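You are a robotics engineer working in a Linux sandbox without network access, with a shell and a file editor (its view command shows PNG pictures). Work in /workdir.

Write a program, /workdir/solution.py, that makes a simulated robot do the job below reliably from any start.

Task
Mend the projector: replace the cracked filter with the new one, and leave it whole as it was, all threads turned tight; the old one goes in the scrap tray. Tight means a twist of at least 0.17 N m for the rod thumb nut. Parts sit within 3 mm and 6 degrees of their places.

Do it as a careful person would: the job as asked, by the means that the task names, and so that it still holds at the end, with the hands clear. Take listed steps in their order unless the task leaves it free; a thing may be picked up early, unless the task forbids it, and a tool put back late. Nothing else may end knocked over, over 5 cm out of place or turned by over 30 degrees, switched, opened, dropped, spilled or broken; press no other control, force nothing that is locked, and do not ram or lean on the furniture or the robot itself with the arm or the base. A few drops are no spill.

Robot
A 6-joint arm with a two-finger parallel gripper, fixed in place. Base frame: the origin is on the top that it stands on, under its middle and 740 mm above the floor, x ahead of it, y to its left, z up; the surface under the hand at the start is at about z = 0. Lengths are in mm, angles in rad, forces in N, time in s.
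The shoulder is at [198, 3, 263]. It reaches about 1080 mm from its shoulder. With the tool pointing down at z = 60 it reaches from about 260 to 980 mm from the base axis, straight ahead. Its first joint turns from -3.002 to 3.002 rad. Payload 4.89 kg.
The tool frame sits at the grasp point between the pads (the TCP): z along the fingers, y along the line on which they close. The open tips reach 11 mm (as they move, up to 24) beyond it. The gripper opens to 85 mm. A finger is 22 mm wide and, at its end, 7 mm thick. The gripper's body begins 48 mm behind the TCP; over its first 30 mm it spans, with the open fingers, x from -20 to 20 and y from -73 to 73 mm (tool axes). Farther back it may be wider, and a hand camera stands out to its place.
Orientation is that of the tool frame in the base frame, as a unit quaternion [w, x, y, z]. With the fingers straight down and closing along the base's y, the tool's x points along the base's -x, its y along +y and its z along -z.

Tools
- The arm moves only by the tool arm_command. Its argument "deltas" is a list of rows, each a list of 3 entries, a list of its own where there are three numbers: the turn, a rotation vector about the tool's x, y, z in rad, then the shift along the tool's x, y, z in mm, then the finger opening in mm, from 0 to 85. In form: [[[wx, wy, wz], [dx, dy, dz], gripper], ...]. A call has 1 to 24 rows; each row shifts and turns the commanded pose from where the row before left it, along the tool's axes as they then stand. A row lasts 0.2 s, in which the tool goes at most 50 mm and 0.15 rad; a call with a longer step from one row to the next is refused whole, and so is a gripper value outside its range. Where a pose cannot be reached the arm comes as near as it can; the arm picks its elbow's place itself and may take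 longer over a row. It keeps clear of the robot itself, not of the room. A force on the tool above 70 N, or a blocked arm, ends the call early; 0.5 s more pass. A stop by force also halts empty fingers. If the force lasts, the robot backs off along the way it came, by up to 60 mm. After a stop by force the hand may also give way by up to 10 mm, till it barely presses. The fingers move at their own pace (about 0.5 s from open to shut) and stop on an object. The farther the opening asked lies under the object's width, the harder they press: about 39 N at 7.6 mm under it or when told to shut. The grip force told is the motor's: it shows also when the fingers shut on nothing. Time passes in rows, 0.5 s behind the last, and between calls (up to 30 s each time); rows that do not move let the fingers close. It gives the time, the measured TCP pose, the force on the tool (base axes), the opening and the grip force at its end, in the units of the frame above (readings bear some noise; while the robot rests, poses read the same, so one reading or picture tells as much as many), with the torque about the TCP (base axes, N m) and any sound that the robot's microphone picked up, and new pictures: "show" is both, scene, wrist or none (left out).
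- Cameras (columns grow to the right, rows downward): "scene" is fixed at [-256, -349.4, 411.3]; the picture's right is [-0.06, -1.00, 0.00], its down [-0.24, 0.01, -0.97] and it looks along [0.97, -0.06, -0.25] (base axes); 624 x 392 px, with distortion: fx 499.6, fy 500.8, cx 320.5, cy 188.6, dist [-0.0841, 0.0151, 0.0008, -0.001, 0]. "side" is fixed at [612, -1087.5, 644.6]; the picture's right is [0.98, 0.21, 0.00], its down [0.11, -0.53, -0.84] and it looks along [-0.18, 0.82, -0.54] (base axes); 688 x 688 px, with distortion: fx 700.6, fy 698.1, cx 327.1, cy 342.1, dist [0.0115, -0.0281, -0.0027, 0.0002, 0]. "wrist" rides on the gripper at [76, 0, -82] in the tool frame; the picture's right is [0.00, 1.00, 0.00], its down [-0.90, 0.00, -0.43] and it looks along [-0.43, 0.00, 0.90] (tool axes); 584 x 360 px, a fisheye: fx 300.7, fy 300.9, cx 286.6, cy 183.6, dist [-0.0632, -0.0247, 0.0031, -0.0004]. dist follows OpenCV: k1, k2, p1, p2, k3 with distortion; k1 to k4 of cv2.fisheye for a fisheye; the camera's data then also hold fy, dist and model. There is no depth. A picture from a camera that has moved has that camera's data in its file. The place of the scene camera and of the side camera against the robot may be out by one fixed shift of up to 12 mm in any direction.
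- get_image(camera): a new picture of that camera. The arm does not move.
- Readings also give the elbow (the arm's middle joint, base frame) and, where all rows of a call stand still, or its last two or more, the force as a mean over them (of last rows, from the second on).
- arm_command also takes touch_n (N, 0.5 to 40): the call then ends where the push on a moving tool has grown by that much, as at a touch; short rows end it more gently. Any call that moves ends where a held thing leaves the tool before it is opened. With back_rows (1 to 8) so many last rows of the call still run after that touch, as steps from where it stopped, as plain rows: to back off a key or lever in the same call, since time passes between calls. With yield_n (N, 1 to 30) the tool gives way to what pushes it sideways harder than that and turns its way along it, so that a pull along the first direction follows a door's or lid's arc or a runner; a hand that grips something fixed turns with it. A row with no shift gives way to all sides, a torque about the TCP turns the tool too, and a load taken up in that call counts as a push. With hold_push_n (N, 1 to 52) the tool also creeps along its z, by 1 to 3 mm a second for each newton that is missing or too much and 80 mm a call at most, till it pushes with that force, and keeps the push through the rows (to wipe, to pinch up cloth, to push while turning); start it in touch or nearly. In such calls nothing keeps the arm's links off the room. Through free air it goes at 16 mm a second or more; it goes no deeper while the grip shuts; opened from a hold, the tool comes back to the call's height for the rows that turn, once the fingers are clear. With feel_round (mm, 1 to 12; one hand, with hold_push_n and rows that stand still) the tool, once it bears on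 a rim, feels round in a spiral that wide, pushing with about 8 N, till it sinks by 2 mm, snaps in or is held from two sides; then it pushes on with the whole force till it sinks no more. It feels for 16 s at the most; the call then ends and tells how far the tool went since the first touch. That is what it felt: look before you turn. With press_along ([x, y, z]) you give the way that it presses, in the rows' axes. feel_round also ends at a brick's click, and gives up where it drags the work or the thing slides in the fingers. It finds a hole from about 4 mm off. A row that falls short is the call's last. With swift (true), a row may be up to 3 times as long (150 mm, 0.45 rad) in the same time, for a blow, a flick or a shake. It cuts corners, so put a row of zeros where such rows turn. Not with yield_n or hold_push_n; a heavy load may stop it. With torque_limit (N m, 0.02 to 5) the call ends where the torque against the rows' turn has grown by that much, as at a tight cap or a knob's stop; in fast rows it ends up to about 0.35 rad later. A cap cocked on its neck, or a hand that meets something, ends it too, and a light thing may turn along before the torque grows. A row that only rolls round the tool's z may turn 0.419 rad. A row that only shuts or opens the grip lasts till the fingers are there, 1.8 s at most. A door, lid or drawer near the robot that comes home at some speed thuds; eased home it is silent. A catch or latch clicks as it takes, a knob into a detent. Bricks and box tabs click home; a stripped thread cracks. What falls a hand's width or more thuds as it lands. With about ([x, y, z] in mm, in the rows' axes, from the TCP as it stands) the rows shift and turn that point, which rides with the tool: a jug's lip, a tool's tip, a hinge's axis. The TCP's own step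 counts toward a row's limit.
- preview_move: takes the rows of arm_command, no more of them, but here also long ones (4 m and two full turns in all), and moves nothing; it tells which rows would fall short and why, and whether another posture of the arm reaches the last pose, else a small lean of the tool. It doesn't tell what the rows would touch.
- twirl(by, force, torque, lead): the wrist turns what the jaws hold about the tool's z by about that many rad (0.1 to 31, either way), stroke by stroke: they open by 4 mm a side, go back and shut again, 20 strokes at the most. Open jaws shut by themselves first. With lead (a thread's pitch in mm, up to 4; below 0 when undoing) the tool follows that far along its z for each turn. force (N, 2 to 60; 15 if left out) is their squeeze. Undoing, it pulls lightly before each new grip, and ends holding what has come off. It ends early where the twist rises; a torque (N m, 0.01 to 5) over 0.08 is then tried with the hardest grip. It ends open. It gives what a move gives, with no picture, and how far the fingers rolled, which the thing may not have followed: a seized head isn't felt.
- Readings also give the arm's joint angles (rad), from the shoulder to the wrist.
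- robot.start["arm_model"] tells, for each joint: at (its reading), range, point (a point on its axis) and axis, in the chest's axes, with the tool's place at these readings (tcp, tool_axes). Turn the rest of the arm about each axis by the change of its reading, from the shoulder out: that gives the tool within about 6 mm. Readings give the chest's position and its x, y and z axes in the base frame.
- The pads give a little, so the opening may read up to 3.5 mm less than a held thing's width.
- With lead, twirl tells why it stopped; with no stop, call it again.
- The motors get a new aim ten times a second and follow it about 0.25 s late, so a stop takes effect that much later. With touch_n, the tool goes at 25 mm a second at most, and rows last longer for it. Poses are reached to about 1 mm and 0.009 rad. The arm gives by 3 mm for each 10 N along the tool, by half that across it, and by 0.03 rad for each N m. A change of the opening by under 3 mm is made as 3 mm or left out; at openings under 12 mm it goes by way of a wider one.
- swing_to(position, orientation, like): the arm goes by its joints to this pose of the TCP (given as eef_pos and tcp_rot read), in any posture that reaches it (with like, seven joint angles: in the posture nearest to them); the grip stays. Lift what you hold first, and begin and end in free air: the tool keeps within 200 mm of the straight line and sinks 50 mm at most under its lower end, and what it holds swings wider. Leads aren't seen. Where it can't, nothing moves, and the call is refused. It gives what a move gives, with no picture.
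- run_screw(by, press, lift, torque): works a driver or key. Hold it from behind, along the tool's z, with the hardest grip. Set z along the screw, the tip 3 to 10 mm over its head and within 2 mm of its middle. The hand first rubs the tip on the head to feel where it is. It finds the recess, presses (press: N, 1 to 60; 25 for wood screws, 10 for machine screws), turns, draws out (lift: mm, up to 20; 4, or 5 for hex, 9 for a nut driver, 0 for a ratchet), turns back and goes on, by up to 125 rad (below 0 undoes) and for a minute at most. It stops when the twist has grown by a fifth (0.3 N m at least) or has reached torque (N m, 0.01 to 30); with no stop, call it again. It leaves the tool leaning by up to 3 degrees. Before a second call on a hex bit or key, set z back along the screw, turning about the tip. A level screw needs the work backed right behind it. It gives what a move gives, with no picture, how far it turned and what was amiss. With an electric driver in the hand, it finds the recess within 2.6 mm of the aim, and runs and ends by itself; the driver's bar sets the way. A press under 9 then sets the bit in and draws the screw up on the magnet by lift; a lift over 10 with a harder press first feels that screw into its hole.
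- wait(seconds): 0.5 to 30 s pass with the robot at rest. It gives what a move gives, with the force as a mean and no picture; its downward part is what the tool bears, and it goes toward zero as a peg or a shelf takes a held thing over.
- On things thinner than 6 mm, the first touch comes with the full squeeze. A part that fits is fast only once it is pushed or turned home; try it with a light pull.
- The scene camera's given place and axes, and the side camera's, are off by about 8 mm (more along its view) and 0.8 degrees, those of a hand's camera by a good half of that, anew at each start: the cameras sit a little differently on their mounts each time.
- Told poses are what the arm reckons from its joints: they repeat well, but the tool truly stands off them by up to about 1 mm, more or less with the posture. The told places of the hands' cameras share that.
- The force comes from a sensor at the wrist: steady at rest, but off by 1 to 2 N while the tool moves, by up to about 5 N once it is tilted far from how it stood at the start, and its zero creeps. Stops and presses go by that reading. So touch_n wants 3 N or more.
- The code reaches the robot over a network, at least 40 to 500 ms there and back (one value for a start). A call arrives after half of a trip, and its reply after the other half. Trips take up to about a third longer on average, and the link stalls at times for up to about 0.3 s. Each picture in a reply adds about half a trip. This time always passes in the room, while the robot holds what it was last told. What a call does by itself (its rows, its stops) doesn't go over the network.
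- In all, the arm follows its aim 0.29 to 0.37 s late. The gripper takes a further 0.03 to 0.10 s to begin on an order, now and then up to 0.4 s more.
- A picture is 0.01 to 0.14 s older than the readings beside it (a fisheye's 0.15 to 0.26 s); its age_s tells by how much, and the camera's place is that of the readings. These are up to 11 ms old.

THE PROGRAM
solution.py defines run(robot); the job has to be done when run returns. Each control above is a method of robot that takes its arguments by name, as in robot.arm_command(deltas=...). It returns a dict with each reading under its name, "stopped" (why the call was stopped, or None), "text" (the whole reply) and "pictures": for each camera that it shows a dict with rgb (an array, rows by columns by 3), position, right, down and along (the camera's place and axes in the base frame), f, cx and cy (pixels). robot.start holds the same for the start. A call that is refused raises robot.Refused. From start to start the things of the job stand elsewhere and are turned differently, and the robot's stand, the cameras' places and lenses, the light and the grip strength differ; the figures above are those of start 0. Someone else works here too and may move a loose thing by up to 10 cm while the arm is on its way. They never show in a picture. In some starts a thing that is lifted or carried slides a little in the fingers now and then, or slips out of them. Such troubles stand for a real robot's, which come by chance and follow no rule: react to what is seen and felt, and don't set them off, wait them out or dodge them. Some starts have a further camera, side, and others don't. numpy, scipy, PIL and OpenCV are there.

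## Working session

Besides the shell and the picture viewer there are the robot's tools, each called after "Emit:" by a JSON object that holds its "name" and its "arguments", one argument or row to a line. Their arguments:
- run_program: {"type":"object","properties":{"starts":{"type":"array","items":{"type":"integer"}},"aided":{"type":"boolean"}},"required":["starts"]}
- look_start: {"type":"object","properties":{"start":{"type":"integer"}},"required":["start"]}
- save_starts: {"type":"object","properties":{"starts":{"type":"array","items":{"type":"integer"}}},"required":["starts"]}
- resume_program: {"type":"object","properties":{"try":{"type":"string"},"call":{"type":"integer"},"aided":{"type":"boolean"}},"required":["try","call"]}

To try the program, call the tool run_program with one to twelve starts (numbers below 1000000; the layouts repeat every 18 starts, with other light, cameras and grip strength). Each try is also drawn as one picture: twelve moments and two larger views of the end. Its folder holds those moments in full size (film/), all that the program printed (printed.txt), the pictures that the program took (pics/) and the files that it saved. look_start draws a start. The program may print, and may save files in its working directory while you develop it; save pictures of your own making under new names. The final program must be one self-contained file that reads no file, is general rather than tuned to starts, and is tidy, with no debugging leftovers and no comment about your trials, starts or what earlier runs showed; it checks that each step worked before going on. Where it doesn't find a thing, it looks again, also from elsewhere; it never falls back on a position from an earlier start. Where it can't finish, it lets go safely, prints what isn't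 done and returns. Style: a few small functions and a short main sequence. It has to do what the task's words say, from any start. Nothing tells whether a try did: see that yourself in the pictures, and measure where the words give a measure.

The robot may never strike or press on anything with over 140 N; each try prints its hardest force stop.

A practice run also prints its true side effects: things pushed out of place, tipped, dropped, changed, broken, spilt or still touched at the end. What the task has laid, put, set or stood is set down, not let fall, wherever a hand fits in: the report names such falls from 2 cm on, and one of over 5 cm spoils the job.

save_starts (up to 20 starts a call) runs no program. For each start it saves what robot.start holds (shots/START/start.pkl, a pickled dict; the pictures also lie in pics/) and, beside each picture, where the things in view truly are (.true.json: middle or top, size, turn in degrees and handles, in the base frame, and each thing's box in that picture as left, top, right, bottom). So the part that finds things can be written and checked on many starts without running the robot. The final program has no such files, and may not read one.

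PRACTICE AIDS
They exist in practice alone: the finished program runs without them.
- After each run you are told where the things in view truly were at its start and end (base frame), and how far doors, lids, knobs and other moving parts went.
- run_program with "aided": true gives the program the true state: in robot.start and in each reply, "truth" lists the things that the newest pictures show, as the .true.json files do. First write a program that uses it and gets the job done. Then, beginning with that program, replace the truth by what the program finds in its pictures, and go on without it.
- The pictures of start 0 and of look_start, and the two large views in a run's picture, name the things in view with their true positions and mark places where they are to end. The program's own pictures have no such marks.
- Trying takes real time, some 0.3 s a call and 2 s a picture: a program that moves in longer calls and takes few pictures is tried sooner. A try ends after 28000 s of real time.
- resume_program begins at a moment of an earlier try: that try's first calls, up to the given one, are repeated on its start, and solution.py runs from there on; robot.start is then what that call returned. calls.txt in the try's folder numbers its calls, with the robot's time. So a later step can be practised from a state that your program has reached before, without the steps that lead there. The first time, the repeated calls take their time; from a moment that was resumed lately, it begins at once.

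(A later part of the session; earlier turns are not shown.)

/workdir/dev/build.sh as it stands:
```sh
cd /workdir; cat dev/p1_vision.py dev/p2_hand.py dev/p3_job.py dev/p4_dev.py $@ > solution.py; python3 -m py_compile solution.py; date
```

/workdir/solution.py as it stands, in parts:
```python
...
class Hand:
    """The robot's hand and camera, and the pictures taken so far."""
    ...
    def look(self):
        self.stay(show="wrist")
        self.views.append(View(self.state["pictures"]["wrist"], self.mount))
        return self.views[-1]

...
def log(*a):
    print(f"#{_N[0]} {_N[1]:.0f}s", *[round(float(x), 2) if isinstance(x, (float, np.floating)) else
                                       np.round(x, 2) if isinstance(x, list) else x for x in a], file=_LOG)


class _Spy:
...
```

```bash
cd /workdir; for a in "10 105 112" "17 108 118" "5 126 135" "5 143 157" "10 53 62" "11 145 160"; do set -- $a; echo "=== $1"; awk -v a=$2 -v b=$3 '$1>=a && $1<=b' runs/005_start$1/trace.txt | cut -c1-520; done
```

```text
=== 10
105 arm_command {'deltas': (1, 35.0), 'show': 'wrist'} {'stopped': None, 'clock': 569.2, 'eef_pos': [159.0, -384.3, 155.0], 'tcp_rot': [0.001, 0.708, 0.706, -0.001], 'wrist_force': [-0.6, 0.0, -0.7], 'mean force': [-0.42, 0.09, -0.68], 'moment': [0.01, -0.07, 0.01], 'grip_width': 44.1, 'finger_force': 30.7}
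106 arm_command {'deltas': (1, 35.0)} {'stopped': None, 'clock': 570.2, 'eef_pos': [157.6, -385.2, 140.3], 'tcp_rot': [0.0, 0.708, 0.706, 0.0], 'wrist_force': [0.0, 0.1, -0.8], 'moment': [0.01, -0.01, 0.04], 'grip_width': 44.1, 'finger_force': 30.5}
107 arm_command {'deltas': (1, 35.0)} {'stopped': None, 'clock': 571.1, 'eef_pos': [157.8, -385.1, 140.2], 'tcp_rot': [-0.001, 0.707, 0.707, 0.0], 'wrist_force': [-0.1, 0.1, -0.7], 'moment': [0.0, -0.02, 0.05], 'grip_width': 44.1, 'finger_force': 30.8}
108 arm_command {'deltas': (1, 35.0)} {'stopped': None, 'clock': 572.0, 'eef_pos': [158.3, -384.2, 140.9], 'tcp_rot': [-0.001, 0.707, 0.707, 0.0], 'wrist_force': [-0.4, 0.2, -1.1], 'moment': [-0.01, -0.07, 0.03], 'grip_width': 44.1, 'finger_force': 31.4}
109 arm_command {'deltas': (1, 35.0)} {'stopped': None, 'clock': 572.9, 'eef_pos': [157.8, -384.9, 140.4], 'tcp_rot': [0.0, 0.708, 0.707, 0.0], 'wrist_force': [-0.3, -0.1, -1.0], 'moment': [0.03, -0.04, 0.05], 'grip_width': 44.1, 'finger_force': 30.7}
110 arm_command {'deltas': (11, 35.0), 'touch_n': 6.0} {'stopped': "stopped in row 9: the force on the tool changed by as much as was asked; the commanded pose now lies on the row's line, as far along as the tool got", 'clock': 575.3, 'eef_pos': [158.1, -384.9, 114.0], 'tcp_rot': [0.0, 0.707, 0.707, 0.0], 'wrist_force': [-0.4, 0.2, -1.2], 'moment': [-0.05, -0.05, 0.02], 'grip_width': 44.1, 'finger_force': 31.2, 'stopped in row 9': "the force on the tool changed by as much as was asked; the commanded pose now lies o
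111 arm_command {'deltas': (3, 35.0)} {'stopped': None, 'clock': 576.6, 'eef_pos': [158.0, -384.8, 230.2], 'tcp_rot': [-0.001, 0.707, 0.707, 0.0], 'wrist_force': [-0.6, 0.0, -1.1], 'moment': [0.01, -0.07, 0.0], 'grip_width': 44.1, 'finger_force': 31.0}
=== 17
108 arm_command {'deltas': (4, 35.0), 'touch_n': 12.0} {'stopped': None, 'clock': 594.5, 'eef_pos': [932.6, 158.9, 35.2], 'tcp_rot': [0.001, -0.247, 0.969, -0.001], 'wrist_force': [0.3, 0.0, -1.0], 'moment': [0.0, 0.05, 0.01], 'grip_width': 43.9, 'finger_force': 34.4}
109 arm_command {'deltas': (1, 35.0)} {'stopped': None, 'clock': 595.5, 'eef_pos': [932.5, 159.0, 69.6], 'tcp_rot': [0.002, -0.247, 0.969, -0.001], 'wrist_force': [0.5, -0.2, -0.2], 'moment': [0.04, 0.08, -0.01], 'grip_width': 43.9, 'finger_force': 34.0}
110 arm_command {'deltas': (7, 35.0)} {'stopped': None, 'clock': 597.5, 'eef_pos': [931.8, 158.9, 280.5], 'tcp_rot': [0.002, -0.247, 0.969, -0.001], 'wrist_force': [0.7, 0.3, -1.2], 'moment': [-0.04, 0.11, 0.04], 'grip_width': 43.9, 'finger_force': 33.8, 'out of reach, approached as far as the arm can': 'row 6 (row 6: joint 3 at its end (1 is at the shoulder); short by 20.0 mm and 0.0 rad)'}
111 arm_command {'deltas': (1, 35.0), 'show': 'wrist'} {'stopped': None, 'clock': 598.5, 'eef_pos': [931.7, 158.8, 280.7], 'tcp_rot': [0.002, -0.247, 0.969, -0.001], 'wrist_force': [0.9, 0.0, -1.1], 'mean force': [0.92, 0.19, -1.06], 'moment': [0.0, 0.14, 0.02], 'grip_width': 43.9, 'finger_force': 34.0}
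112 arm_command {'deltas': (8, 35.0)} {'stopped': None, 'clock': 601.3, 'eef_pos': [634.3, 108.1, 139.8], 'tcp_rot': [-0.001, -0.002, 1.0, 0.001], 'wrist_force': [0.8, 0.2, -0.4], 'moment': [-0.03, 0.12, -0.01], 'grip_width': 43.9, 'finger_force': 34.5}
113 arm_command {'deltas': (1, 35.0)} {'stopped': None, 'clock': 602.3, 'eef_pos': [635.8, 108.0, 139.6], 'tcp_rot': [-0.001, -0.002, 1.0, 0.003], 'wrist_force': [0.6, 0.2, -0.5], 'moment': [-0.01, 0.08, -0.01], 'grip_width': 43.9, 'finger_force': 33.9}
114 arm_command {'deltas': (1, 35.0)} {'stopped': None, 'clock': 603.3, 'eef_pos': [634.3, 108.3, 140.4], 'tcp_rot': [0.003, -0.002, 1.0, 0.001], 'wrist_force': [0.7, 0.3, -0.9], 'moment': [-0.06, 0.08, 0.0], 'grip_width': 43.9, 'finger_force': 34.2}
115 arm_command {'deltas': (1, 35.0)} {'stopped': None, 'clock': 604.2, 'eef_pos': [634.1, 107.2, 140.0], 'tcp_rot': [0.002, -0.002, 1.0, -0.004], 'wrist_force': [0.5, -0.2, -0.4], 'moment': [0.01, 0.05, 0.01], 'grip_width': 43.9, 'finger_force': 33.9}
116 arm_command {'deltas': (11, 35.0), 'touch_n': 6.0} {'stopped': "stopped in row 4: the force on the tool changed by as much as was asked; the commanded pose now lies on the row's line, as far along as the tool got", 'clock': 605.7, 'eef_pos': [634.9, 107.3, 134.5], 'tcp_rot': [0.002, -0.002, 1.0, -0.004], 'wrist_force': [0.3, -0.1, -0.6], 'moment': [-0.01, 0.04, -0.01], 'grip_width': 43.9, 'finger_force': 34.0, 'stopped in row 4': "the force on the tool changed by as much as was asked; the commanded pose now lie
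117 arm_command {'deltas': (3, 35.0)} {'stopped': None, 'clock': 607.0, 'eef_pos': [634.9, 107.1, 229.2], 'tcp_rot': [-0.001, -0.002, 1.0, -0.002], 'wrist_force': [0.7, 0.1, -1.2], 'moment': [0.0, 0.13, -0.01], 'grip_width': 43.9, 'finger_force': 34.0}
=== 5
126 arm_command {'deltas': (1, 15.5), 'show': 'wrist'} {'stopped': None, 'clock': 573.6, 'eef_pos': [257.8, -318.7, 155.2], 'tcp_rot': [-0.001, 0.637, 0.771, 0.001], 'wrist_force': [0.6, -0.4, 0.2], 'mean force': [0.59, -0.47, 0.05], 'moment': [0.05, 0.07, 0.04], 'grip_width': 24.4, 'finger_force': 42.1}
127 arm_command {'deltas': (1, 15.5)} {'stopped': None, 'clock': 574.6, 'eef_pos': [257.6, -316.7, 142.4], 'tcp_rot': [-0.001, 0.637, 0.771, 0.001], 'wrist_force': [0.8, -0.4, -0.2], 'moment': [0.05, 0.09, 0.03], 'grip_width': 24.4, 'finger_force': 41.7}
128 arm_command {'deltas': (1, 15.5)} {'stopped': None, 'clock': 575.5, 'eef_pos': [257.7, -316.7, 142.0], 'tcp_rot': [-0.001, 0.637, 0.771, 0.001], 'wrist_force': [0.8, -0.4, -0.4], 'moment': [0.07, 0.1, 0.04], 'grip_width': 24.4, 'finger_force': 41.8}
129 arm_command {'deltas': (1, 15.5)} {'stopped': None, 'clock': 576.4, 'eef_pos': [256.8, -316.4, 142.5], 'tcp_rot': [0.004, 0.634, 0.773, -0.002], 'wrist_force': [0.9, -0.7, -0.1], 'moment': [0.1, 0.11, 0.04], 'grip_width': 24.4, 'finger_force': 41.4}
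130 arm_command {'deltas': (1, 15.5)} {'stopped': None, 'clock': 577.3, 'eef_pos': [257.0, -316.4, 142.4], 'tcp_rot': [0.003, 0.634, 0.773, -0.002], 'wrist_force': [0.8, -0.6, 0.1], 'moment': [0.09, 0.1, 0.03], 'grip_width': 24.4, 'finger_force': 41.1}
131 arm_command {'deltas': (6, 15.5), 'touch_n': 5.0} {'stopped': "stopped in row 4: the force on the tool changed by as much as was asked; the commanded pose now lies on the row's line, as far along as the tool got", 'clock': 578.6, 'eef_pos': [257.2, -317.0, 136.1], 'tcp_rot': [0.004, 0.634, 0.773, -0.002], 'wrist_force': [0.7, -0.8, -0.6], 'moment': [0.06, 0.07, 0.02], 'grip_width': 24.4, 'finger_force': 41.8, 'stopped in row 4': "the force on the tool changed by as much as was asked; the commanded pose now lies
132 twirl {'by': 31, 'lead': 1.0, 'force': 30, 'torque': 0.3} {'stopped': 'the grip shut on nothing', 'clock': 598.4, 'eef_pos': [256.6, -316.4, 136.9], 'tcp_rot': [0.003, 0.414, 0.91, 0.004], 'wrist_force': [0.6, -0.4, 0.3], 'mean force': [-0.76, -1.22, 2.34], 'moment': [0.06, 0.09, 0.03], 'grip_width': 0.0, 'finger_force': 34.5, 'heard': 'thud, thud', 'fingers rolled': 2.618, 'strokes': 2}
133 arm_command {'deltas': (1, 40.0)} {'stopped': None, 'clock': 599.5, 'eef_pos': [256.6, -316.4, 137.0], 'tcp_rot': [0.003, 0.414, 0.91, 0.003], 'wrist_force': [0.7, -0.5, 0.4], 'mean force': [0.75, -0.39, 0.19], 'moment': [0.07, 0.09, 0.03], 'grip_width': 40.0, 'finger_force': 0.0}
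134 arm_command {'deltas': (1, 40.0)} {'stopped': None, 'clock': 600.5, 'eef_pos': [256.6, -316.6, 149.6], 'tcp_rot': [0.003, 0.414, 0.91, 0.003], 'wrist_force': [1.0, -0.3, -0.6], 'moment': [0.05, 0.13, 0.02], 'grip_width': 40.0, 'finger_force': 0.0}
135 arm_command {'deltas': (1, 40.0), 'show': 'wrist'} {'stopped': None, 'clock': 601.4, 'eef_pos': [256.6, -316.7, 149.6], 'tcp_rot': [0.003, 0.414, 0.91, 0.004], 'wrist_force': [0.8, -0.6, -0.4], 'mean force': [0.81, -0.46, -0.45], 'moment': [0.09, 0.11, 0.03], 'grip_width': 40.0, 'finger_force': 0.1}
=== 5
143 arm_command {'deltas': (6, 38.5)} {'stopped': None, 'clock': 613.7, 'eef_pos': [148.5, -332.5, 76.3], 'tcp_rot': [-0.002, 0.252, 0.968, 0.001], 'wrist_force': [0.8, -0.3, 0.5], 'moment': [0.04, 0.09, 0.03], 'grip_width': 40.0, 'finger_force': 0.1}
144 arm_command {'deltas': (2, 38.5), 'touch_n': 7.0} {'stopped': None, 'clock': 614.8, 'eef_pos': [148.5, -332.9, 70.8], 'tcp_rot': [-0.001, 0.252, 0.968, 0.0], 'wrist_force': [0.6, -0.3, 0.5], 'moment': [0.05, 0.08, 0.04], 'grip_width': 40.0, 'finger_force': 0.3}
145 arm_command {'deltas': (1, 38.5), 'show': 'wrist'} {'stopped': None, 'clock': 615.7, 'eef_pos': [148.5, -332.9, 70.9], 'tcp_rot': [-0.001, 0.252, 0.968, 0.0], 'wrist_force': [0.8, -0.5, 0.4], 'mean force': [0.69, -0.44, 0.46], 'moment': [0.07, 0.09, 0.03], 'grip_width': 40.0, 'finger_force': 0.2}
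146 arm_command {'deltas': (12, 38.5), 'touch_n': 7.0} {'stopped': None, 'clock': 618.9, 'eef_pos': [148.0, -333.2, 26.7], 'tcp_rot': [-0.001, 0.227, 0.974, 0.001], 'wrist_force': [0.8, -0.4, 0.2], 'moment': [0.06, 0.1, 0.04], 'grip_width': 40.0, 'finger_force': 0.0}
147 arm_command {'deltas': (1, 15.5)} {'stopped': None, 'clock': 620.6, 'eef_pos': [148.0, -333.1, 26.7], 'tcp_rot': [-0.002, 0.223, 0.975, 0.001], 'wrist_force': [0.5, -0.7, 0.7], 'mean force': [0.83, -0.42, 0.57], 'moment': [0.08, 0.07, 0.03], 'grip_width': 24.8, 'finger_force': 42.8}
148 arm_command {'deltas': (3, 15.5), 'touch_n': 12.0} {'stopped': None, 'clock': 621.9, 'eef_pos': [148.1, -333.0, 38.4], 'tcp_rot': [-0.002, 0.223, 0.975, 0.001], 'wrist_force': [0.5, -0.3, -0.7], 'moment': [0.05, 0.06, 0.03], 'grip_width': 24.8, 'finger_force': 42.4}
149 arm_command {'deltas': (1, 15.5)} {'stopped': 'stopped in row 1: the held thing left the tool; the commanded pose is now the measured one', 'clock': 623.2, 'eef_pos': [148.4, -332.4, 71.8], 'tcp_rot': [0.0, 0.223, 0.975, -0.002], 'wrist_force': [0.8, -0.5, -0.6], 'moment': [0.08, 0.1, 0.01], 'grip_width': 14.0, 'finger_force': 0.1, 'stopped in row 1': 'the held thing left the tool; the commanded pose is now the measured one'}
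150 arm_command {'deltas': (6, 15.5)} {'stopped': 'stopped in row 1: the held thing left the tool; the commanded pose is now the measured one', 'clock': 624.2, 'eef_pos': [148.0, -332.5, 111.0], 'tcp_rot': [0.0, 0.223, 0.975, -0.002], 'wrist_force': [0.7, -0.4, -0.7], 'moment': [0.07, 0.09, 0.03], 'grip_width': 14.0, 'finger_force': 0.0, 'stopped in row 1': 'the held thing left the tool; the commanded pose is now the measured one'}
151 arm_command {'deltas': (1, 15.5), 'show': 'wrist'} {'stopped': None, 'clock': 625.1, 'eef_pos': [148.0, -332.5, 111.4], 'tcp_rot': [0.0, 0.223, 0.975, -0.002], 'wrist_force': [0.4, -0.5, -0.6], 'mean force': [0.5, -0.57, -0.6], 'moment': [0.09, 0.06, 0.03], 'grip_width': 14.0, 'finger_force': 0.1}
152 arm_command {'deltas': (7, 15.5)} {'stopped': None, 'clock': 627.3, 'eef_pos': [257.8, -250.5, 142.8], 'tcp_rot': [0.0, 0.618, 0.786, 0.001], 'wrist_force': [0.4, -0.9, -0.1], 'moment': [0.13, 0.04, 0.02], 'grip_width': 14.0, 'finger_force': 0.1}
153 arm_command {'deltas': (6, 15.5), 'touch_n': 5.0} {'stopped': None, 'clock': 629.2, 'eef_pos': [257.9, -250.6, 120.9], 'tcp_rot': [0.0, 0.617, 0.787, 0.002], 'wrist_force': [0.4, -0.5, 0.6], 'moment': [0.07, 0.05, 0.05], 'grip_width': 14.0, 'finger_force': 0.1}
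154 twirl {'by': 31, 'lead': 1.0, 'force': 30, 'torque': 0.3} {'stopped': 'the twist at the wrist rose to the torque asked for', 'clock': 674.4, 'eef_pos': [258.2, -251.0, 120.8], 'tcp_rot': [0.0, 0.4, 0.916, -0.001], 'wrist_force': [0.9, -0.4, 0.3], 'mean force': [0.82, -0.45, 0.1], 'moment': [0.05, 0.13, 0.04], 'grip_width': 12.0, 'finger_force': 0.1, 'fingers rolled': 3.665, 'strokes': 6}
155 arm_command {'deltas': (1, 40.0)} {'stopped': None, 'clock': 675.5, 'eef_pos': [258.2, -251.0, 120.7], 'tcp_rot': [0.0, 0.4, 0.916, -0.001], 'wrist_force': [0.8, -0.4, 0.0], 'mean force': [0.83, -0.44, 0.1], 'moment': [0.06, 0.12, 0.04], 'grip_width': 40.0, 'finger_force': 0.0}
156 arm_command {'deltas': (1, 40.0)} {'stopped': None, 'clock': 676.4, 'eef_pos': [258.3, -251.1, 150.0], 'tcp_rot': [0.0, 0.4, 0.916, -0.001], 'wrist_force': [0.6, -0.4, -0.6], 'moment': [0.06, 0.08, 0.02], 'grip_width': 40.0, 'finger_force': 0.0}
157 arm_command {'deltas': (1, 40.0), 'show': 'wrist'} {'stopped': None, 'clock': 677.3, 'eef_pos': [258.3, -251.2, 150.0], 'tcp_rot': [0.0, 0.4, 0.916, -0.001], 'wrist_force': [0.3, -0.6, -0.6], 'mean force': [0.62, -0.59, -0.62], 'moment': [0.07, 0.04, 0.02], 'grip_width': 40.0, 'finger_force': 0.1}
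=== 10
53 arm_command {'deltas': (1, 15.5), 'show': 'wrist'} {'stopped': None, 'clock': 486.2, 'eef_pos': [157.8, -351.1, 155.2], 'tcp_rot': [0.001, -0.445, 0.895, 0.007], 'wrist_force': [-0.5, 0.3, -1.0], 'mean force': [-0.49, 0.11, -1.03], 'moment': [-0.06, -0.07, 0.01], 'grip_width': 24.3, 'finger_force': 34.6}
54 arm_command {'deltas': (5, 15.5)} {'stopped': None, 'clock': 488.1, 'eef_pos': [158.7, -351.1, 340.3], 'tcp_rot': [0.001, -0.445, 0.895, 0.007], 'wrist_force': [-0.2, 0.3, -0.9], 'moment': [-0.06, -0.04, 0.02], 'grip_width': 24.3, 'finger_force': 35.3}
55 arm_command {'deltas': (21, 15.5)} {'stopped': None, 'clock': 492.4, 'eef_pos': [85.4, -352.6, 339.7], 'tcp_rot': [0.002, 0.643, 0.765, -0.001], 'wrist_force': [0.0, 0.4, -0.8], 'moment': [-0.03, 0.01, 0.01], 'grip_width': 24.3, 'finger_force': 34.5, 'out of reach, approached as far as the arm can': "row 18 (row 18: the arm would meet the robot's body; short by 4.0 mm and 0.122 rad)"}
56 arm_command {'deltas': (7, 15.5)} {'stopped': None, 'clock': 493.3, 'eef_pos': [85.5, -352.7, 339.7], 'tcp_rot': [0.002, 0.643, 0.766, -0.001], 'wrist_force': [0.0, 0.4, -0.8], 'moment': [-0.02, 0.01, 0.01], 'grip_width': 24.3, 'finger_force': 34.8, 'out of reach, approached as far as the arm can': "row 1 (row 1: the arm would meet the robot's body; short by 43.0 mm and 0.07 rad)"}
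57 arm_command {'deltas': (24, 15.5), 'touch_n': 5.0} {'stopped': None, 'clock': 494.2, 'eef_pos': [85.5, -352.8, 338.7], 'tcp_rot': [0.002, 0.643, 0.766, -0.001], 'wrist_force': [-0.2, 0.1, -1.1], 'moment': [0.0, -0.01, -0.01], 'grip_width': 24.3, 'finger_force': 34.7, 'out of reach, approached as far as the arm can': "row 1 (row 1: the arm would meet the robot's body; short by 3.0 mm and 0.0 rad)"}
58 arm_command {'deltas': (24, 15.5), 'touch_n': 5.0} {'stopped': None, 'clock': 495.1, 'eef_pos': [85.5, -352.8, 338.7], 'tcp_rot': [0.002, 0.643, 0.766, -0.001], 'wrist_force': [0.2, 0.1, -1.0], 'moment': [0.0, 0.03, 0.0], 'grip_width': 24.3, 'finger_force': 35.4, 'out of reach, approached as far as the arm can': "row 1 (row 1: the arm would meet the robot's body; short by 4.0 mm and 0.0 rad)"}
59 arm_command {'deltas': (24, 15.5), 'touch_n': 5.0} {'stopped': None, 'clock': 496.0, 'eef_pos': [85.5, -352.8, 338.7], 'tcp_rot': [0.002, 0.643, 0.766, -0.001], 'wrist_force': [-0.2, 0.1, -0.8], 'moment': [-0.02, -0.02, 0.01], 'grip_width': 24.3, 'finger_force': 35.6, 'out of reach, approached as far as the arm can': "row 1 (row 1: the arm would meet the robot's body; short by 4.0 mm and 0.0 rad)"}
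60 arm_command {'deltas': (8, 15.5), 'touch_n': 5.0} {'stopped': None, 'clock': 496.9, 'eef_pos': [85.5, -352.8, 338.7], 'tcp_rot': [0.002, 0.643, 0.766, -0.001], 'wrist_force': [0.0, 0.1, -0.7], 'moment': [0.0, 0.01, 0.0], 'grip_width': 24.3, 'finger_force': 34.7, 'out of reach, approached as far as the arm can': "row 1 (row 1: the arm would meet the robot's body; short by 4.0 mm and 0.0 rad)"}
61 arm_command {'deltas': (1, 32.5)} {'stopped': None, 'clock': 498.1, 'eef_pos': [85.5, -352.8, 338.7], 'tcp_rot': [0.002, 0.643, 0.766, -0.001], 'wrist_force': [-0.1, 0.1, -0.4], 'mean force': [-0.1, 0.18, -0.47], 'moment': [-0.01, -0.02, 0.0], 'grip_width': 32.4, 'finger_force': 0.0, 'heard': 'thud'}
62 arm_command {'deltas': (1, 32.5)} {'stopped': None, 'clock': 499.0, 'eef_pos': [85.6, -352.8, 338.7], 'tcp_rot': [0.002, 0.643, 0.766, -0.001], 'wrist_force': [-0.1, 0.4, -0.4], 'mean force': [-0.09, 0.2, -0.39], 'moment': [-0.05, -0.01, 0.0], 'grip_width': 32.4, 'finger_force': 0.1}
=== 11
145 arm_command {'deltas': (1, 38.5), 'show': 'wrist'} {'stopped': None, 'clock': 822.1, 'eef_pos': [89.3, -338.9, 340.1], 'tcp_rot': [-0.002, 0.677, 0.736, -0.001], 'wrist_force': [-0.4, 0.2, 0.0], 'mean force': [-0.47, 0.44, -0.18], 'moment': [-0.02, -0.07, 0.0], 'grip_width': 37.7, 'finger_force': 0.0}
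146 arm_command {'deltas': (6, 38.5)} {'stopped': None, 'clock': 824.5, 'eef_pos': [90.3, -333.6, 340.1], 'tcp_rot': [0.0, 0.339, 0.941, -0.001], 'wrist_force': [-0.5, 0.4, -0.2], 'moment': [-0.04, -0.07, -0.01], 'grip_width': 37.7, 'finger_force': 0.1}
147 arm_command {'deltas': (6, 38.5)} {'stopped': None, 'clock': 826.1, 'eef_pos': [90.5, -333.7, 174.9], 'tcp_rot': [-0.001, 0.339, 0.941, 0.0], 'wrist_force': [-0.9, 0.4, 0.1], 'moment': [-0.06, -0.13, 0.01], 'grip_width': 37.7, 'finger_force': 0.1, 'out of reach, approached as far as the arm can': "row 4 (row 4: the arm would meet the robot's body; short by 11.0 mm and 0.0 rad)"}
148 arm_command {'deltas': (24, 38.5), 'touch_n': 7.0} {'stopped': None, 'clock': 827.4, 'eef_pos': [90.8, -333.6, 172.2], 'tcp_rot': [0.0, 0.339, 0.941, -0.001], 'wrist_force': [-0.7, 0.7, -0.1], 'moment': [-0.08, -0.1, 0.01], 'grip_width': 37.7, 'finger_force': 0.1, 'out of reach, approached as far as the arm can': "row 2 (row 2: the arm would meet the robot's body; short by 4.0 mm and 0.0 rad)"}
149 arm_command {'deltas': (2, 38.5), 'touch_n': 7.0} {'stopped': None, 'clock': 828.4, 'eef_pos': [90.7, -333.7, 172.3], 'tcp_rot': [-0.001, 0.339, 0.941, -0.002], 'wrist_force': [-0.8, 0.7, -0.3], 'moment': [-0.09, -0.12, 0.0], 'grip_width': 37.7, 'finger_force': 0.0, 'out of reach, approached as far as the arm can': "row 1 (row 1: the arm would meet the robot's body; short by 4.0 mm and 0.0 rad)"}
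150 arm_command {'deltas': (1, 38.5), 'show': 'wrist'} {'stopped': None, 'clock': 829.4, 'eef_pos': [90.8, -333.7, 172.3], 'tcp_rot': [-0.001, 0.339, 0.941, -0.002], 'wrist_force': [-0.5, 0.5, -0.2], 'mean force': [-0.65, 0.5, -0.25], 'moment': [-0.06, -0.07, 0.01], 'grip_width': 37.7, 'finger_force': 0.0}
151 arm_command {'deltas': (24, 38.5), 'touch_n': 7.0} {'stopped': None, 'clock': 830.5, 'eef_pos': [90.8, -333.7, 172.3], 'tcp_rot': [-0.001, 0.339, 0.941, -0.002], 'wrist_force': [-0.5, 0.5, -0.2], 'moment': [-0.07, -0.08, 0.01], 'grip_width': 37.7, 'finger_force': 0.1, 'out of reach, approached as far as the arm can': "row 1 (row 1: the arm would meet the robot's body; short by 4.0 mm and 0.0 rad)"}
152 arm_command {'deltas': (13, 38.5), 'touch_n': 7.0} {'stopped': None, 'clock': 831.5, 'eef_pos': [90.7, -333.7, 172.3], 'tcp_rot': [-0.001, 0.339, 0.941, -0.002], 'wrist_force': [-0.7, 0.6, -0.2], 'moment': [-0.07, -0.09, 0.01], 'grip_width': 37.7, 'finger_force': 0.1, 'out of reach, approached as far as the arm can': "row 1 (row 1: the arm would meet the robot's body; short by 4.0 mm and 0.0 rad)"}
153 arm_command {'deltas': (1, 38.5)} {'stopped': None, 'clock': 832.5, 'eef_pos': [90.7, -333.7, 172.3], 'tcp_rot': [-0.001, 0.339, 0.941, -0.002], 'wrist_force': [-0.6, 0.6, -0.1], 'mean force': [-0.65, 0.48, -0.27], 'moment': [-0.07, -0.09, 0.01], 'grip_width': 37.7, 'finger_force': 0.0}
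154 arm_command {'deltas': (1, 38.5)} {'stopped': None, 'clock': 833.5, 'eef_pos': [90.7, -333.7, 172.3], 'tcp_rot': [-0.001, 0.339, 0.941, -0.002], 'wrist_force': [-0.7, 0.4, -0.5], 'mean force': [-0.63, 0.46, -0.27], 'moment': [-0.04, -0.09, 0.01], 'grip_width': 37.7, 'finger_force': 0.2}
155 arm_command {'deltas': (1, 38.5)} {'stopped': None, 'clock': 834.5, 'eef_pos': [90.7, -333.7, 172.3], 'tcp_rot': [-0.001, 0.339, 0.941, -0.002], 'wrist_force': [-0.6, 0.5, -0.2], 'mean force': [-0.61, 0.47, -0.23], 'moment': [-0.06, -0.08, 0.01], 'grip_width': 37.7, 'finger_force': 0.1}
156 arm_command {'deltas': (4, 38.5)} {'stopped': None, 'clock': 836.1, 'eef_pos': [90.2, -334.4, 339.6], 'tcp_rot': [-0.001, 0.34, 0.941, -0.002], 'wrist_force': [-0.9, 0.4, -0.3], 'moment': [-0.04, -0.13, -0.02], 'grip_width': 37.7, 'finger_force': 0.1}
157 arm_command {'deltas': (6, 38.5)} {'stopped': None, 'clock': 838.1, 'eef_pos': [90.5, -338.6, 339.8], 'tcp_rot': [-0.001, 0.673, 0.74, 0.001], 'wrist_force': [-1.0, 0.6, 0.0], 'moment': [-0.08, -0.13, -0.01], 'grip_width': 37.7, 'finger_force': 0.1}
158 arm_command {'deltas': (4, 38.5)} {'stopped': None, 'clock': 839.5, 'eef_pos': [90.9, -338.3, 223.0], 'tcp_rot': [-0.001, 0.676, 0.737, 0.002], 'wrist_force': [-1.0, 0.1, 0.2], 'moment': [-0.01, -0.14, 0.0], 'grip_width': 37.7, 'finger_force': 0.1, 'out of reach, approached as far as the arm can': "row 3 (row 3: the arm would meet the robot's body; short by 11.0 mm and 0.0 rad)"}
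159 arm_command {'deltas': (1, 38.5), 'show': 'wrist'} {'stopped': None, 'clock': 840.6, 'eef_pos': [90.9, -338.3, 223.1], 'tcp_rot': [0.0, 0.676, 0.737, 0.001], 'wrist_force': [-0.9, 0.3, 0.2], 'mean force': [-1.01, 0.18, 0.3], 'moment': [-0.04, -0.12, 0.0], 'grip_width': 37.7, 'finger_force': 0.0}
160 arm_command {'deltas': (3, 38.5)} {'stopped': None, 'clock': 842.4, 'eef_pos': [91.1, -338.5, 340.5], 'tcp_rot': [0.0, 0.676, 0.737, 0.0], 'wrist_force': [-0.9, 0.5, -0.7], 'moment': [-0.05, -0.13, -0.02], 'grip_width': 37.7, 'finger_force': 0.0}
```

```bash
cd /workdir; ls runs/005_start17/pics | tr '\n' ' '; echo; ls runs/005_start10/pics | tr '\n' ' '; echo; ls runs/005_start5/pics | tr '\n' ' '; ls runs/005_start17/film; cat dev/mont.py
```

```text
000_scene.json 000_scene.png 000_side.json 000_side.png 000_wrist.json 000_wrist.png 003_wrist.json 003_wrist.png 006_wrist.json 006_wrist.png 008_wrist.json 008_wrist.png 011_wrist.json 011_wrist.png 014_wrist.json 014_wrist.png 016_wrist.json 016_wrist.png 019_wrist.json 019_wrist.png 021_wrist.json 021_wrist.png 023_wrist.json 023_wrist.png 047_wrist.json 047_wrist.png 076_wrist.json 076_wrist.png 088_wrist.json 088_wrist.png 102_wrist.json 102_wrist.png 106_wrist.json 106_wrist.png 117_wrist.json 117_wrist.png 124_wrist.json 124_wrist.png 130_wrist.json 130_wrist.png 
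000_scene.json 000_scene.png 000_side.json 000_side.png 000_wrist.json 000_wrist.png 003_wrist.json 003_wrist.png 006_wrist.json 006_wrist.png 009_wrist.json 009_wrist.png 011_wrist.json 011_wrist.png 014_wrist.json 014_wrist.png 016_wrist.json 016_wrist.png 019_wrist.json 019_wrist.png 021_wrist.json 021_wrist.png 023_wrist.json 023_wrist.png 044_wrist.json 044_wrist.png 068_wrist.json 068_wrist.png 080_wrist.json 080_wrist.png 093_wrist.json 093_wrist.png 097_wrist.json 097_wrist.png 109_wrist.json 109_wrist.png 114_wrist.json 114_wrist.png 123_wrist.json 123_wrist.png 
000_scene.json 000_scene.png 000_side.json 000_side.png 000_wrist.json 000_wrist.png 004_wrist.json 004_wrist.png 007_wrist.json 007_wrist.png 010_wrist.json 010_wrist.png 012_wrist.json 012_wrist.png 015_wrist.json 015_wrist.png 017_wrist.json 017_wrist.png 020_wrist.json 020_wrist.png 022_wrist.json 022_wrist.png 024_wrist.json 024_wrist.png 043_wrist.json 043_wrist.png 071_wrist.json 071_wrist.png 082_wrist.json 082_wrist.png 093_wrist.json 093_wrist.png 097_wrist.json 097_wrist.png 108_wrist.json 108_wrist.png 113_wrist.json 113_wrist.png 120_wrist.json 120_wrist.png 132_wrist.json 132_wrist.png 137_wrist.json 137_wrist.png 145_wrist.json 145_wrist.png 155_wrist.json 155_wrist.png 160_wrist.json 160_wrist.png 165_wrist.json 165_wrist.png 171_wrist.json 171_wrist.png 178_wrist.json 178_wrist.png 00_0s.png
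01_12s.png
02_25s.png
03_37s.png
04_114s.png
05_240s.png
06_259s.png
07_288s.png
08_420s.png
09_512s.png
10_571s.png
11_607s.png
import sys,cv2,numpy as np,glob
def mont(files,out,cols=3,scale=1.0,crop=None,gain=1.0):
    ims=[]
    for f in files:
        im=cv2.imread(f) if isinstance(f,str) else f
        if crop: im=im[crop[1]:crop[3],crop[0]:crop[2]]
        im=cv2.resize(im,None,fx=scale,fy=scale,interpolation=cv2.INTER_CUBIC)
        im=np.clip(im*gain,0,255).astype(np.uint8)
        if isinstance(f,str): cv2.putText(im,f.split('/')[-1][:-4],(3,14),0,0.5,(0,255,255),1)
        ims.append(im)
    h=max(i.shape[0] for i in ims); w=max(i.shape[1] for i in ims)
    ims=[cv2.copyMakeBorder(i,0,h-i.shape[0],0,w-i.shape[1],0) for i in ims]
    while len(ims)%cols: ims.append(np.zeros_like(ims[0]))
    cv2.imwrite(out,np.vstack([np.hstack(ims[r:r+cols]) for r in range(0,len(ims),cols)]))
if __name__=='__main__':
    cols=int(sys.argv[1]); scale=float(sys.argv[2])
    mont(sys.argv[3:],'/tmp/m.png',cols,scale)
```

```bash
cd /workdir; tail -12 runs/005_start10/calls.txt | cut -c1-200; python3 dev/mont.py 2 1.5 runs/005_start10/pics/123_wrist.png runs/005_start17/pics/130_wrist.png runs/005_start5/pics/145_wrist.png runs/005_start5/pics/155_wrist.png
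```

```text
100 560.8 s arm_command
101 561.7 s arm_command
102 563.9 s arm_command
103 566.6 s arm_command
104 568.3 s arm_command
105 569.2 s arm_command
106 570.2 s arm_command
107 571.1 s arm_command
108 572.0 s arm_command
109 572.9 s arm_command
110 575.3 s arm_command
111 576.6 s arm_command
```

View /tmp/m.png

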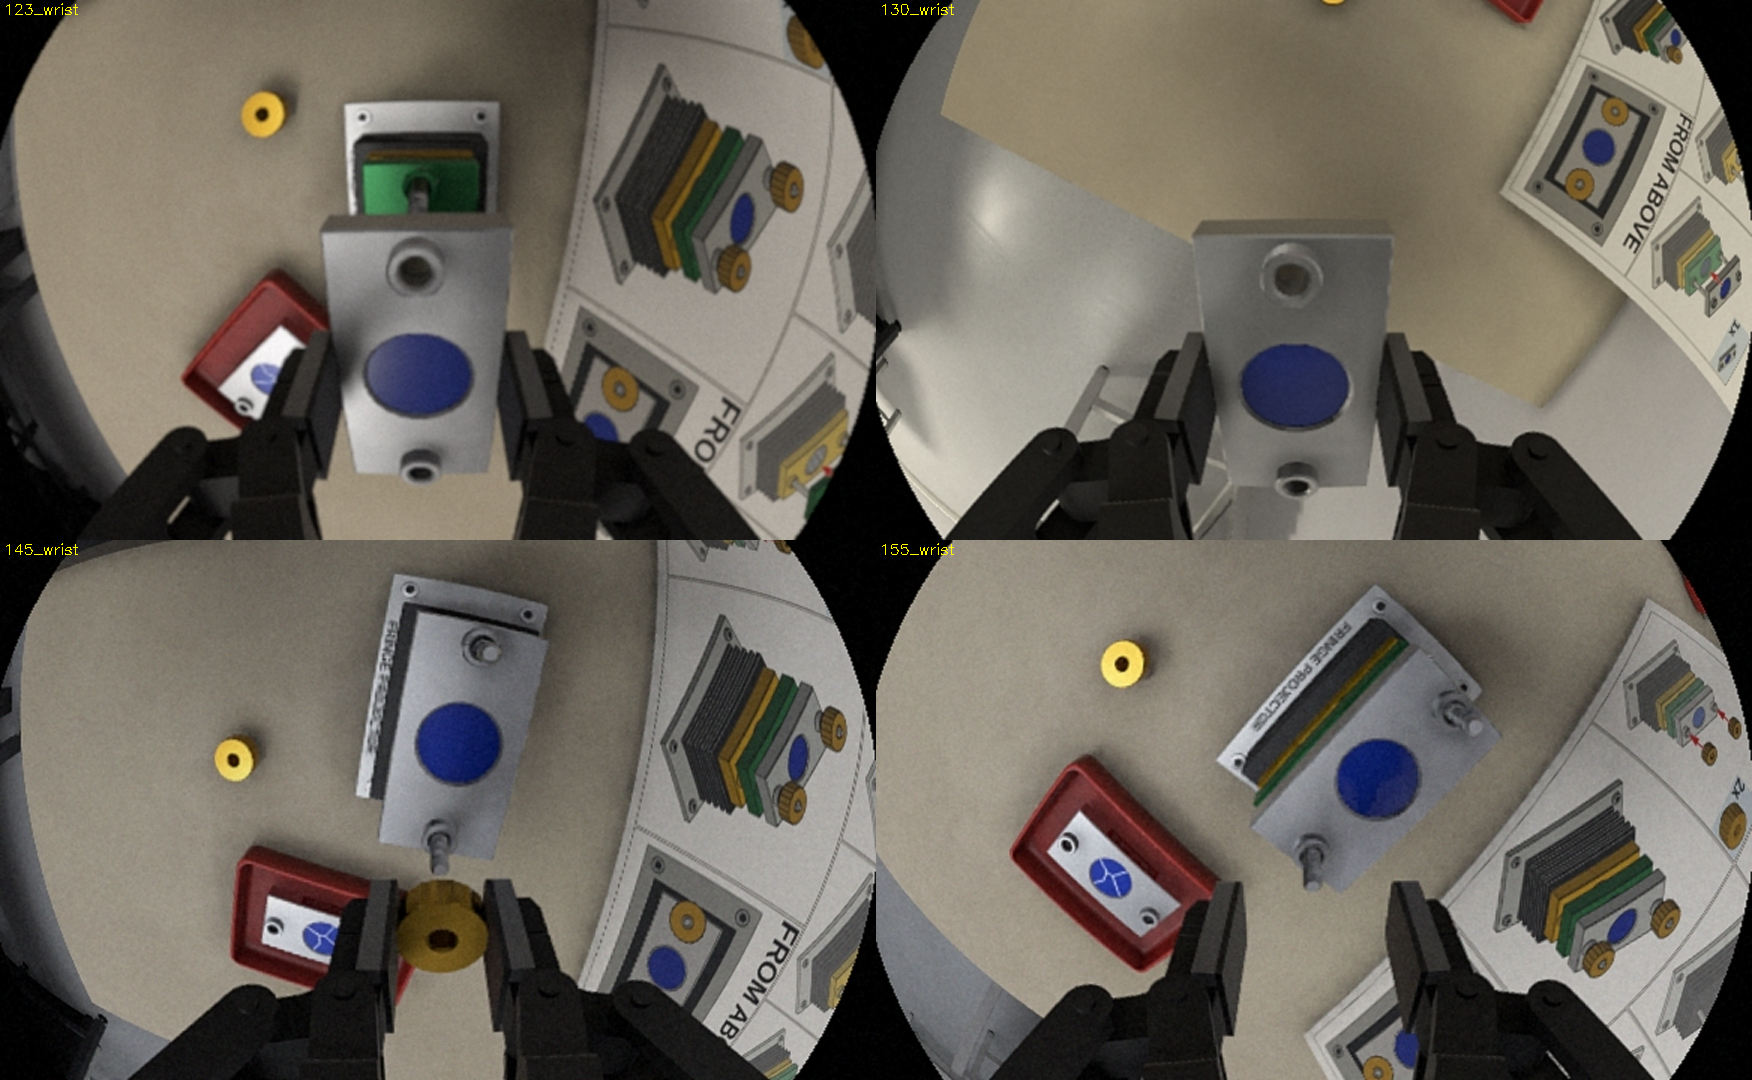

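```bash
cd /workdir; ls runs/005_start10/film; python3 dev/mont.py 2 1.0 runs/005_start10/film/08* runs/005_start10/film/11* runs/005_start11/film/10* runs/005_start11/pics/000_side.png; python3 -c "
import pickle,numpy as np
s=pickle.load(open('shots/0/start.pkl','rb'))
print(s['arm_model']); print([k for k in s]); print(s['text'][:1500])"
```

```text
00_0s.png
01_12s.png
02_18s.png
03_30s.png
04_42s.png
05_171s.png
06_248s.png
07_281s.png
08_422s.png
09_509s.png
10_538s.png
11_577s.png
{'at': [-1.54497, 0.08762, 0.0, 1.60518, 1.69419, 1.57132, -1.54584], 'range': [[-2.96706, 2.96706], [-1.65806, 1.95477], [0.0, 0.0], [0.03491, 2.86234], [-1.15192, 4.76475], [-2.96706, 2.96706], [-3.05433, 3.05433]], 'point': [[60.0, 0.0, 0.0], [198.0, 3.6, 0.0], [198.0, 3.6, 0.0], [68.0, -37.0, 423.4], [78.0, -426.0, 375.6], [205.0, -422.7, 375.6], [207.5, -522.8, 275.8]], 'axis': [[0.0, 0.0, 1.0], [0.9997, 0.0259, 0.0], [0.0, 0.0, 0.0], [0.9997, 0.0259, 0.0], [-0.9997, -0.0259, 0.0], [-0.0259, 0.9997, -0.0012], [-0.0005, -0.0013, -1.0]], 'slides': [False, False, False, False, False, False, False], 'tcp': [207.5, -523.0, 133.7], 'tool_axes': [[-1.0, -0.0008, 0.0005], [-0.0008, 1.0, -0.0013], [-0.0005, -0.0013, -1.0]]}
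['stopped', 'text', 'clock', 'eef_pos', 'tcp_rot', 'wrist_force', 'moment', 'grip_width', 'finger_force', 'joint angles', 'elbow', 'chest position', 'chest axes', 'pictures', 'arm_model']
clock: 0.0
eef_pos: [206.0, -521.5, 396.9]
tcp_rot: [0.0, 0.0, 1.0, -0.001]
wrist_force: [0.0, 0.0, 0.0]
moment: [0.0, 0.0, 0.0]
grip_width: 85.2
finger_force: 0.0
joint angles: [-1.545, 0.087, 0.0, 1.606, 1.695, 1.571, -1.546]
elbow: [66.1, -36.0, 686.2]
chest position: [-1.4, 1.6, 263.1]
chest axes: [[1.0, 0.0, 0.0], [0.0, 1.0, 0.0], [0.0, 0.0, 1.0]]
```

View /tmp/m.png

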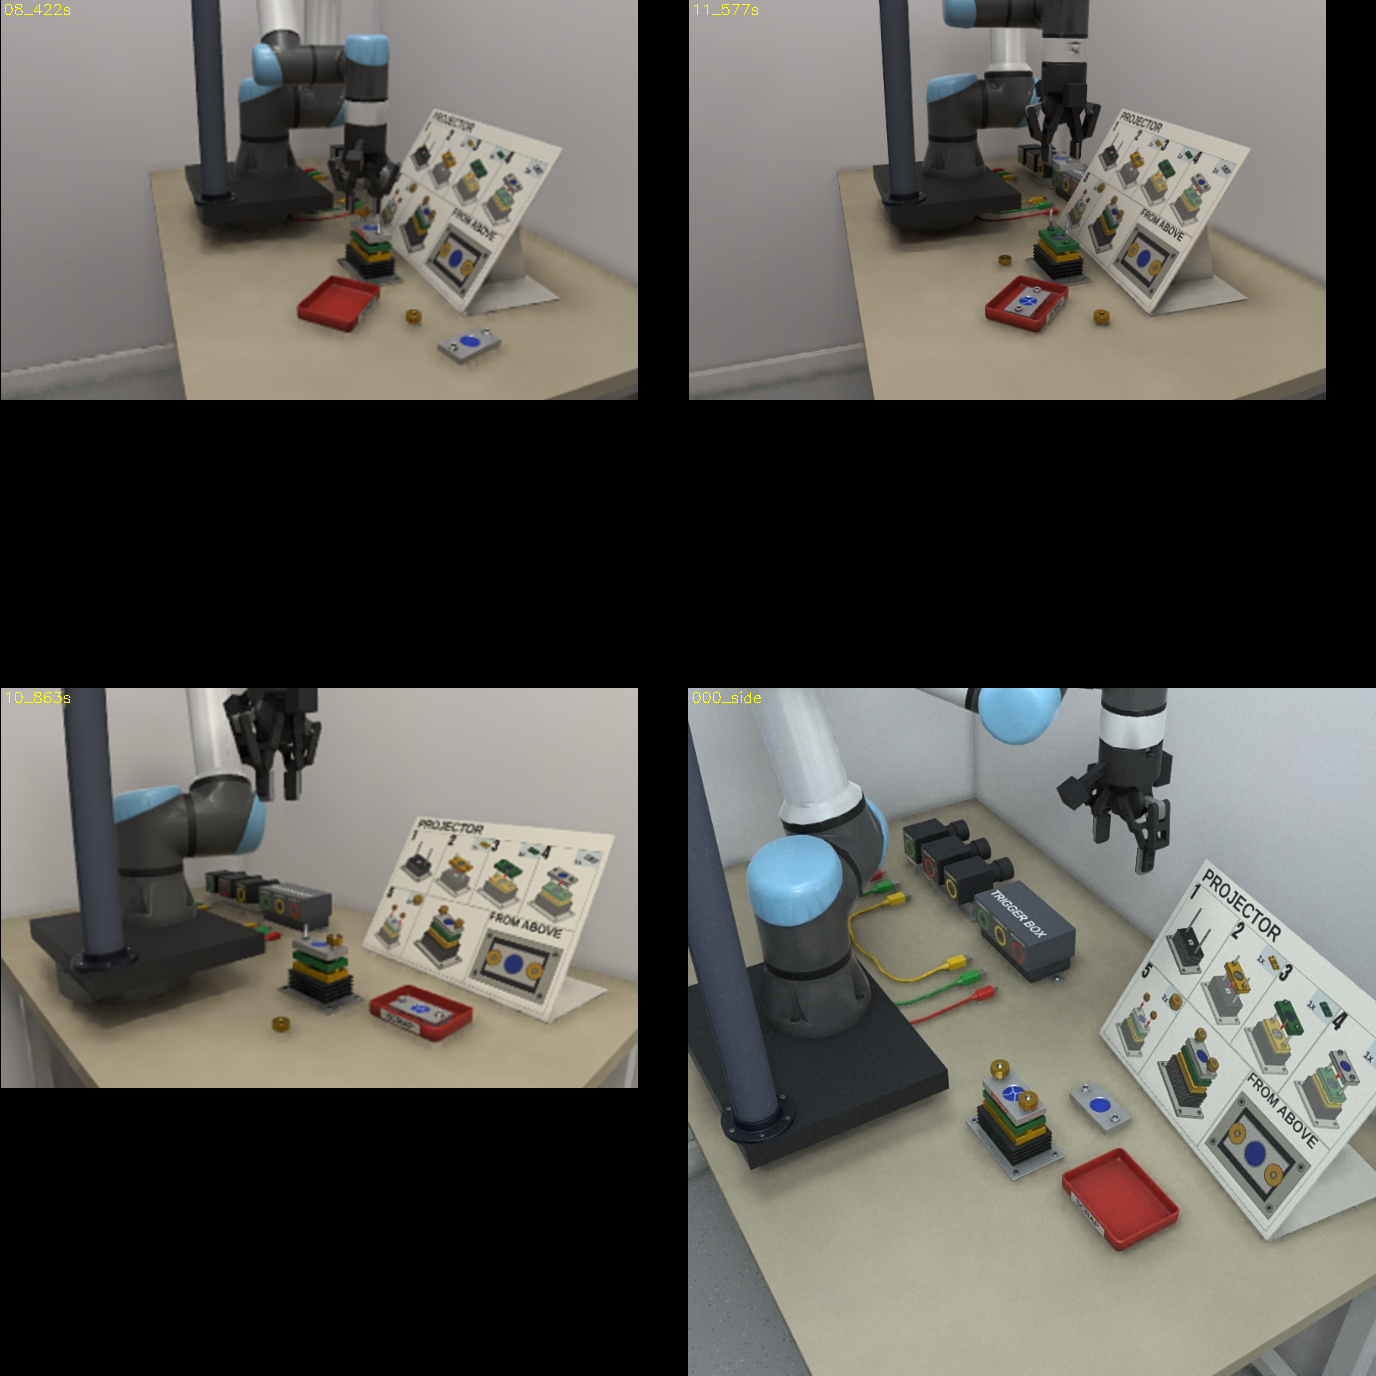

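```bash
cd /workdir; cp solution.py dev/sol_005.py; cat > dev/e1.py <<'EOF'


def _exp(robot):
    hand = Hand(robot)
    hand.opening = 35.0
    r = robot.preview_move(deltas=[[[0, 0, 0], [0, 0, -100], 35], [[0, 0, 1.0], [-200, 0, 0], 35]])
    log({k: v for k, v in r.items() if k != "pictures"})
    r = robot.preview_move(deltas=[[[0, 0, 0], [0, 0, -100], 35], [[0, 0, 0], [100, -120, 0], 35], [[0, 0, 0], [0, 0, 100], 35]])
    log({k: v for k, v in r.items() if k != "pictures"})
    r = robot.preview_move(deltas=[[[0, 0, 0], [0, 0, -100], 35]])
    log({k: v for k, v in r.items() if k != "pictures"})
    for i in range(21):
        hand.state = robot.arm_command(deltas=[[[0, 0, 0], [0, 0, 2], 35], [[0, 0, 0], [0, 0, 0], 35], [[0, 0, 0], [0, 0, 0], 35]], **({"show": "wrist"} if i % 5 == 0 else {}))
        s = hand.state
        log(s["eef_pos"], s["mean force"], s["moment"], [(t["name"], t.get("centre"), t.get("tilt")) for t in s.get("truth", []) if "new" in t["name"]])
        if s["mean force"][2] > 20:
            break
    hand.look()


def run(robot):
    _exp(_Spy(robot))
EOF
sh dev/build.sh dev/e1.py
```

```text
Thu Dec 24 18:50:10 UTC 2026
```

Emit:
{"name": "resume_program", "arguments": {
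  "try": "005_start10",
  "call": 109,
  "aided": true
}}

```text
start 10: the program crashed; ended at 574 s after 4 calls; force stops 0; side effects: filter plate is still touched; picture: runs/006_start10/film.png
truly, at the start (base frame, mm): grating plate middle [158.0, -385.0, 49.0], turned -90.0 degrees; lens plate middle [158.0, -385.0, 67.0], turned -90.0 degrees; new filter middle [189.0, -658.0, 9.0], turned 12.0 degrees; rod thumb nut middle [158.0, -351.0, 101.0], turned -90.0 degrees; rod thumb nut middle [158.0, -419.0, 101.0], turned -90.0 degrees; cracked filter middle [158.0, -385.0, 85.0], turned -90.0 degrees; scrap tray top [57.0, -490.0, 4.0], turned 42.0 degrees; scrap tray middle [57.0, -490.0, 11.0], turned 42.0 degrees
truly, at the end (base frame, mm): grating plate middle [158.0, -385.0, 49.0], turned -90.0 degrees; lens plate middle [158.0, -385.0, 67.0], turned -90.0 degrees; new filter middle [158.0, -385.0, 123.0], turned 90.0 degrees; rod thumb nut middle [76.0, -324.0, 8.0], turned 84.0 degrees; rod thumb nut middle [148.0, -568.0, 8.0], turned -81.0 degrees; cracked filter middle [56.0, -494.0, 13.0], turned -138.0 degrees; scrap tray top [57.0, -490.0, 4.0], turned 42.0 degrees; projector leaflet middle [339.0, -382.0, 133.0], turned -95.0 degrees; scrap tray middle [57.0, -490.0, 11.0], turned 42.0 degrees; red plug middle [278.0, -100.0, 8.0], turned -90.0 degrees; green plug middle [280.0, -53.0, 8.0], turned -90.0 degrees; yellow plug middle [280.0, -6.0, 8.0], turned -90.0 degrees
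Traceback (most recent call last):
  File "solution.py", line 747, in run
    _exp(_Spy(robot))
    ~~~~^^^^^^^^^^^^^
  File "solution.py", line 740, in _exp
    log(s["eef_pos"], s["mean force"], s["moment"], [(t["name"], t.get("centre"), t.get("tilt")) for t in s.get("truth", []) if "new" in t["name"]])
    ~~~^^^^^^^^^^^^^^^^^^^^^^^^^^^^^^^^^^^^^^^^^^^^^^^^^^^^^^^^^^^^^^^^^^^^^^^^^^^^^^^^^^^^^^^^^^^^^^^^^^^^^^^^^^^^^^^^^^^^^^^^^^^^^^^^^^^^^^^^^^^^^
  File "solution.py", line 696, in log
    np.round(x, 2) if isinstance(x, list) else x for x in a], file=_LOG)
    ~~~~~~~~^^^^^^
ValueError: setting an array element with a sequence. The requested array has an inhomogeneous shape after 2 dimensions. The detected shape was (1, 3) + inhomogeneous part.
```

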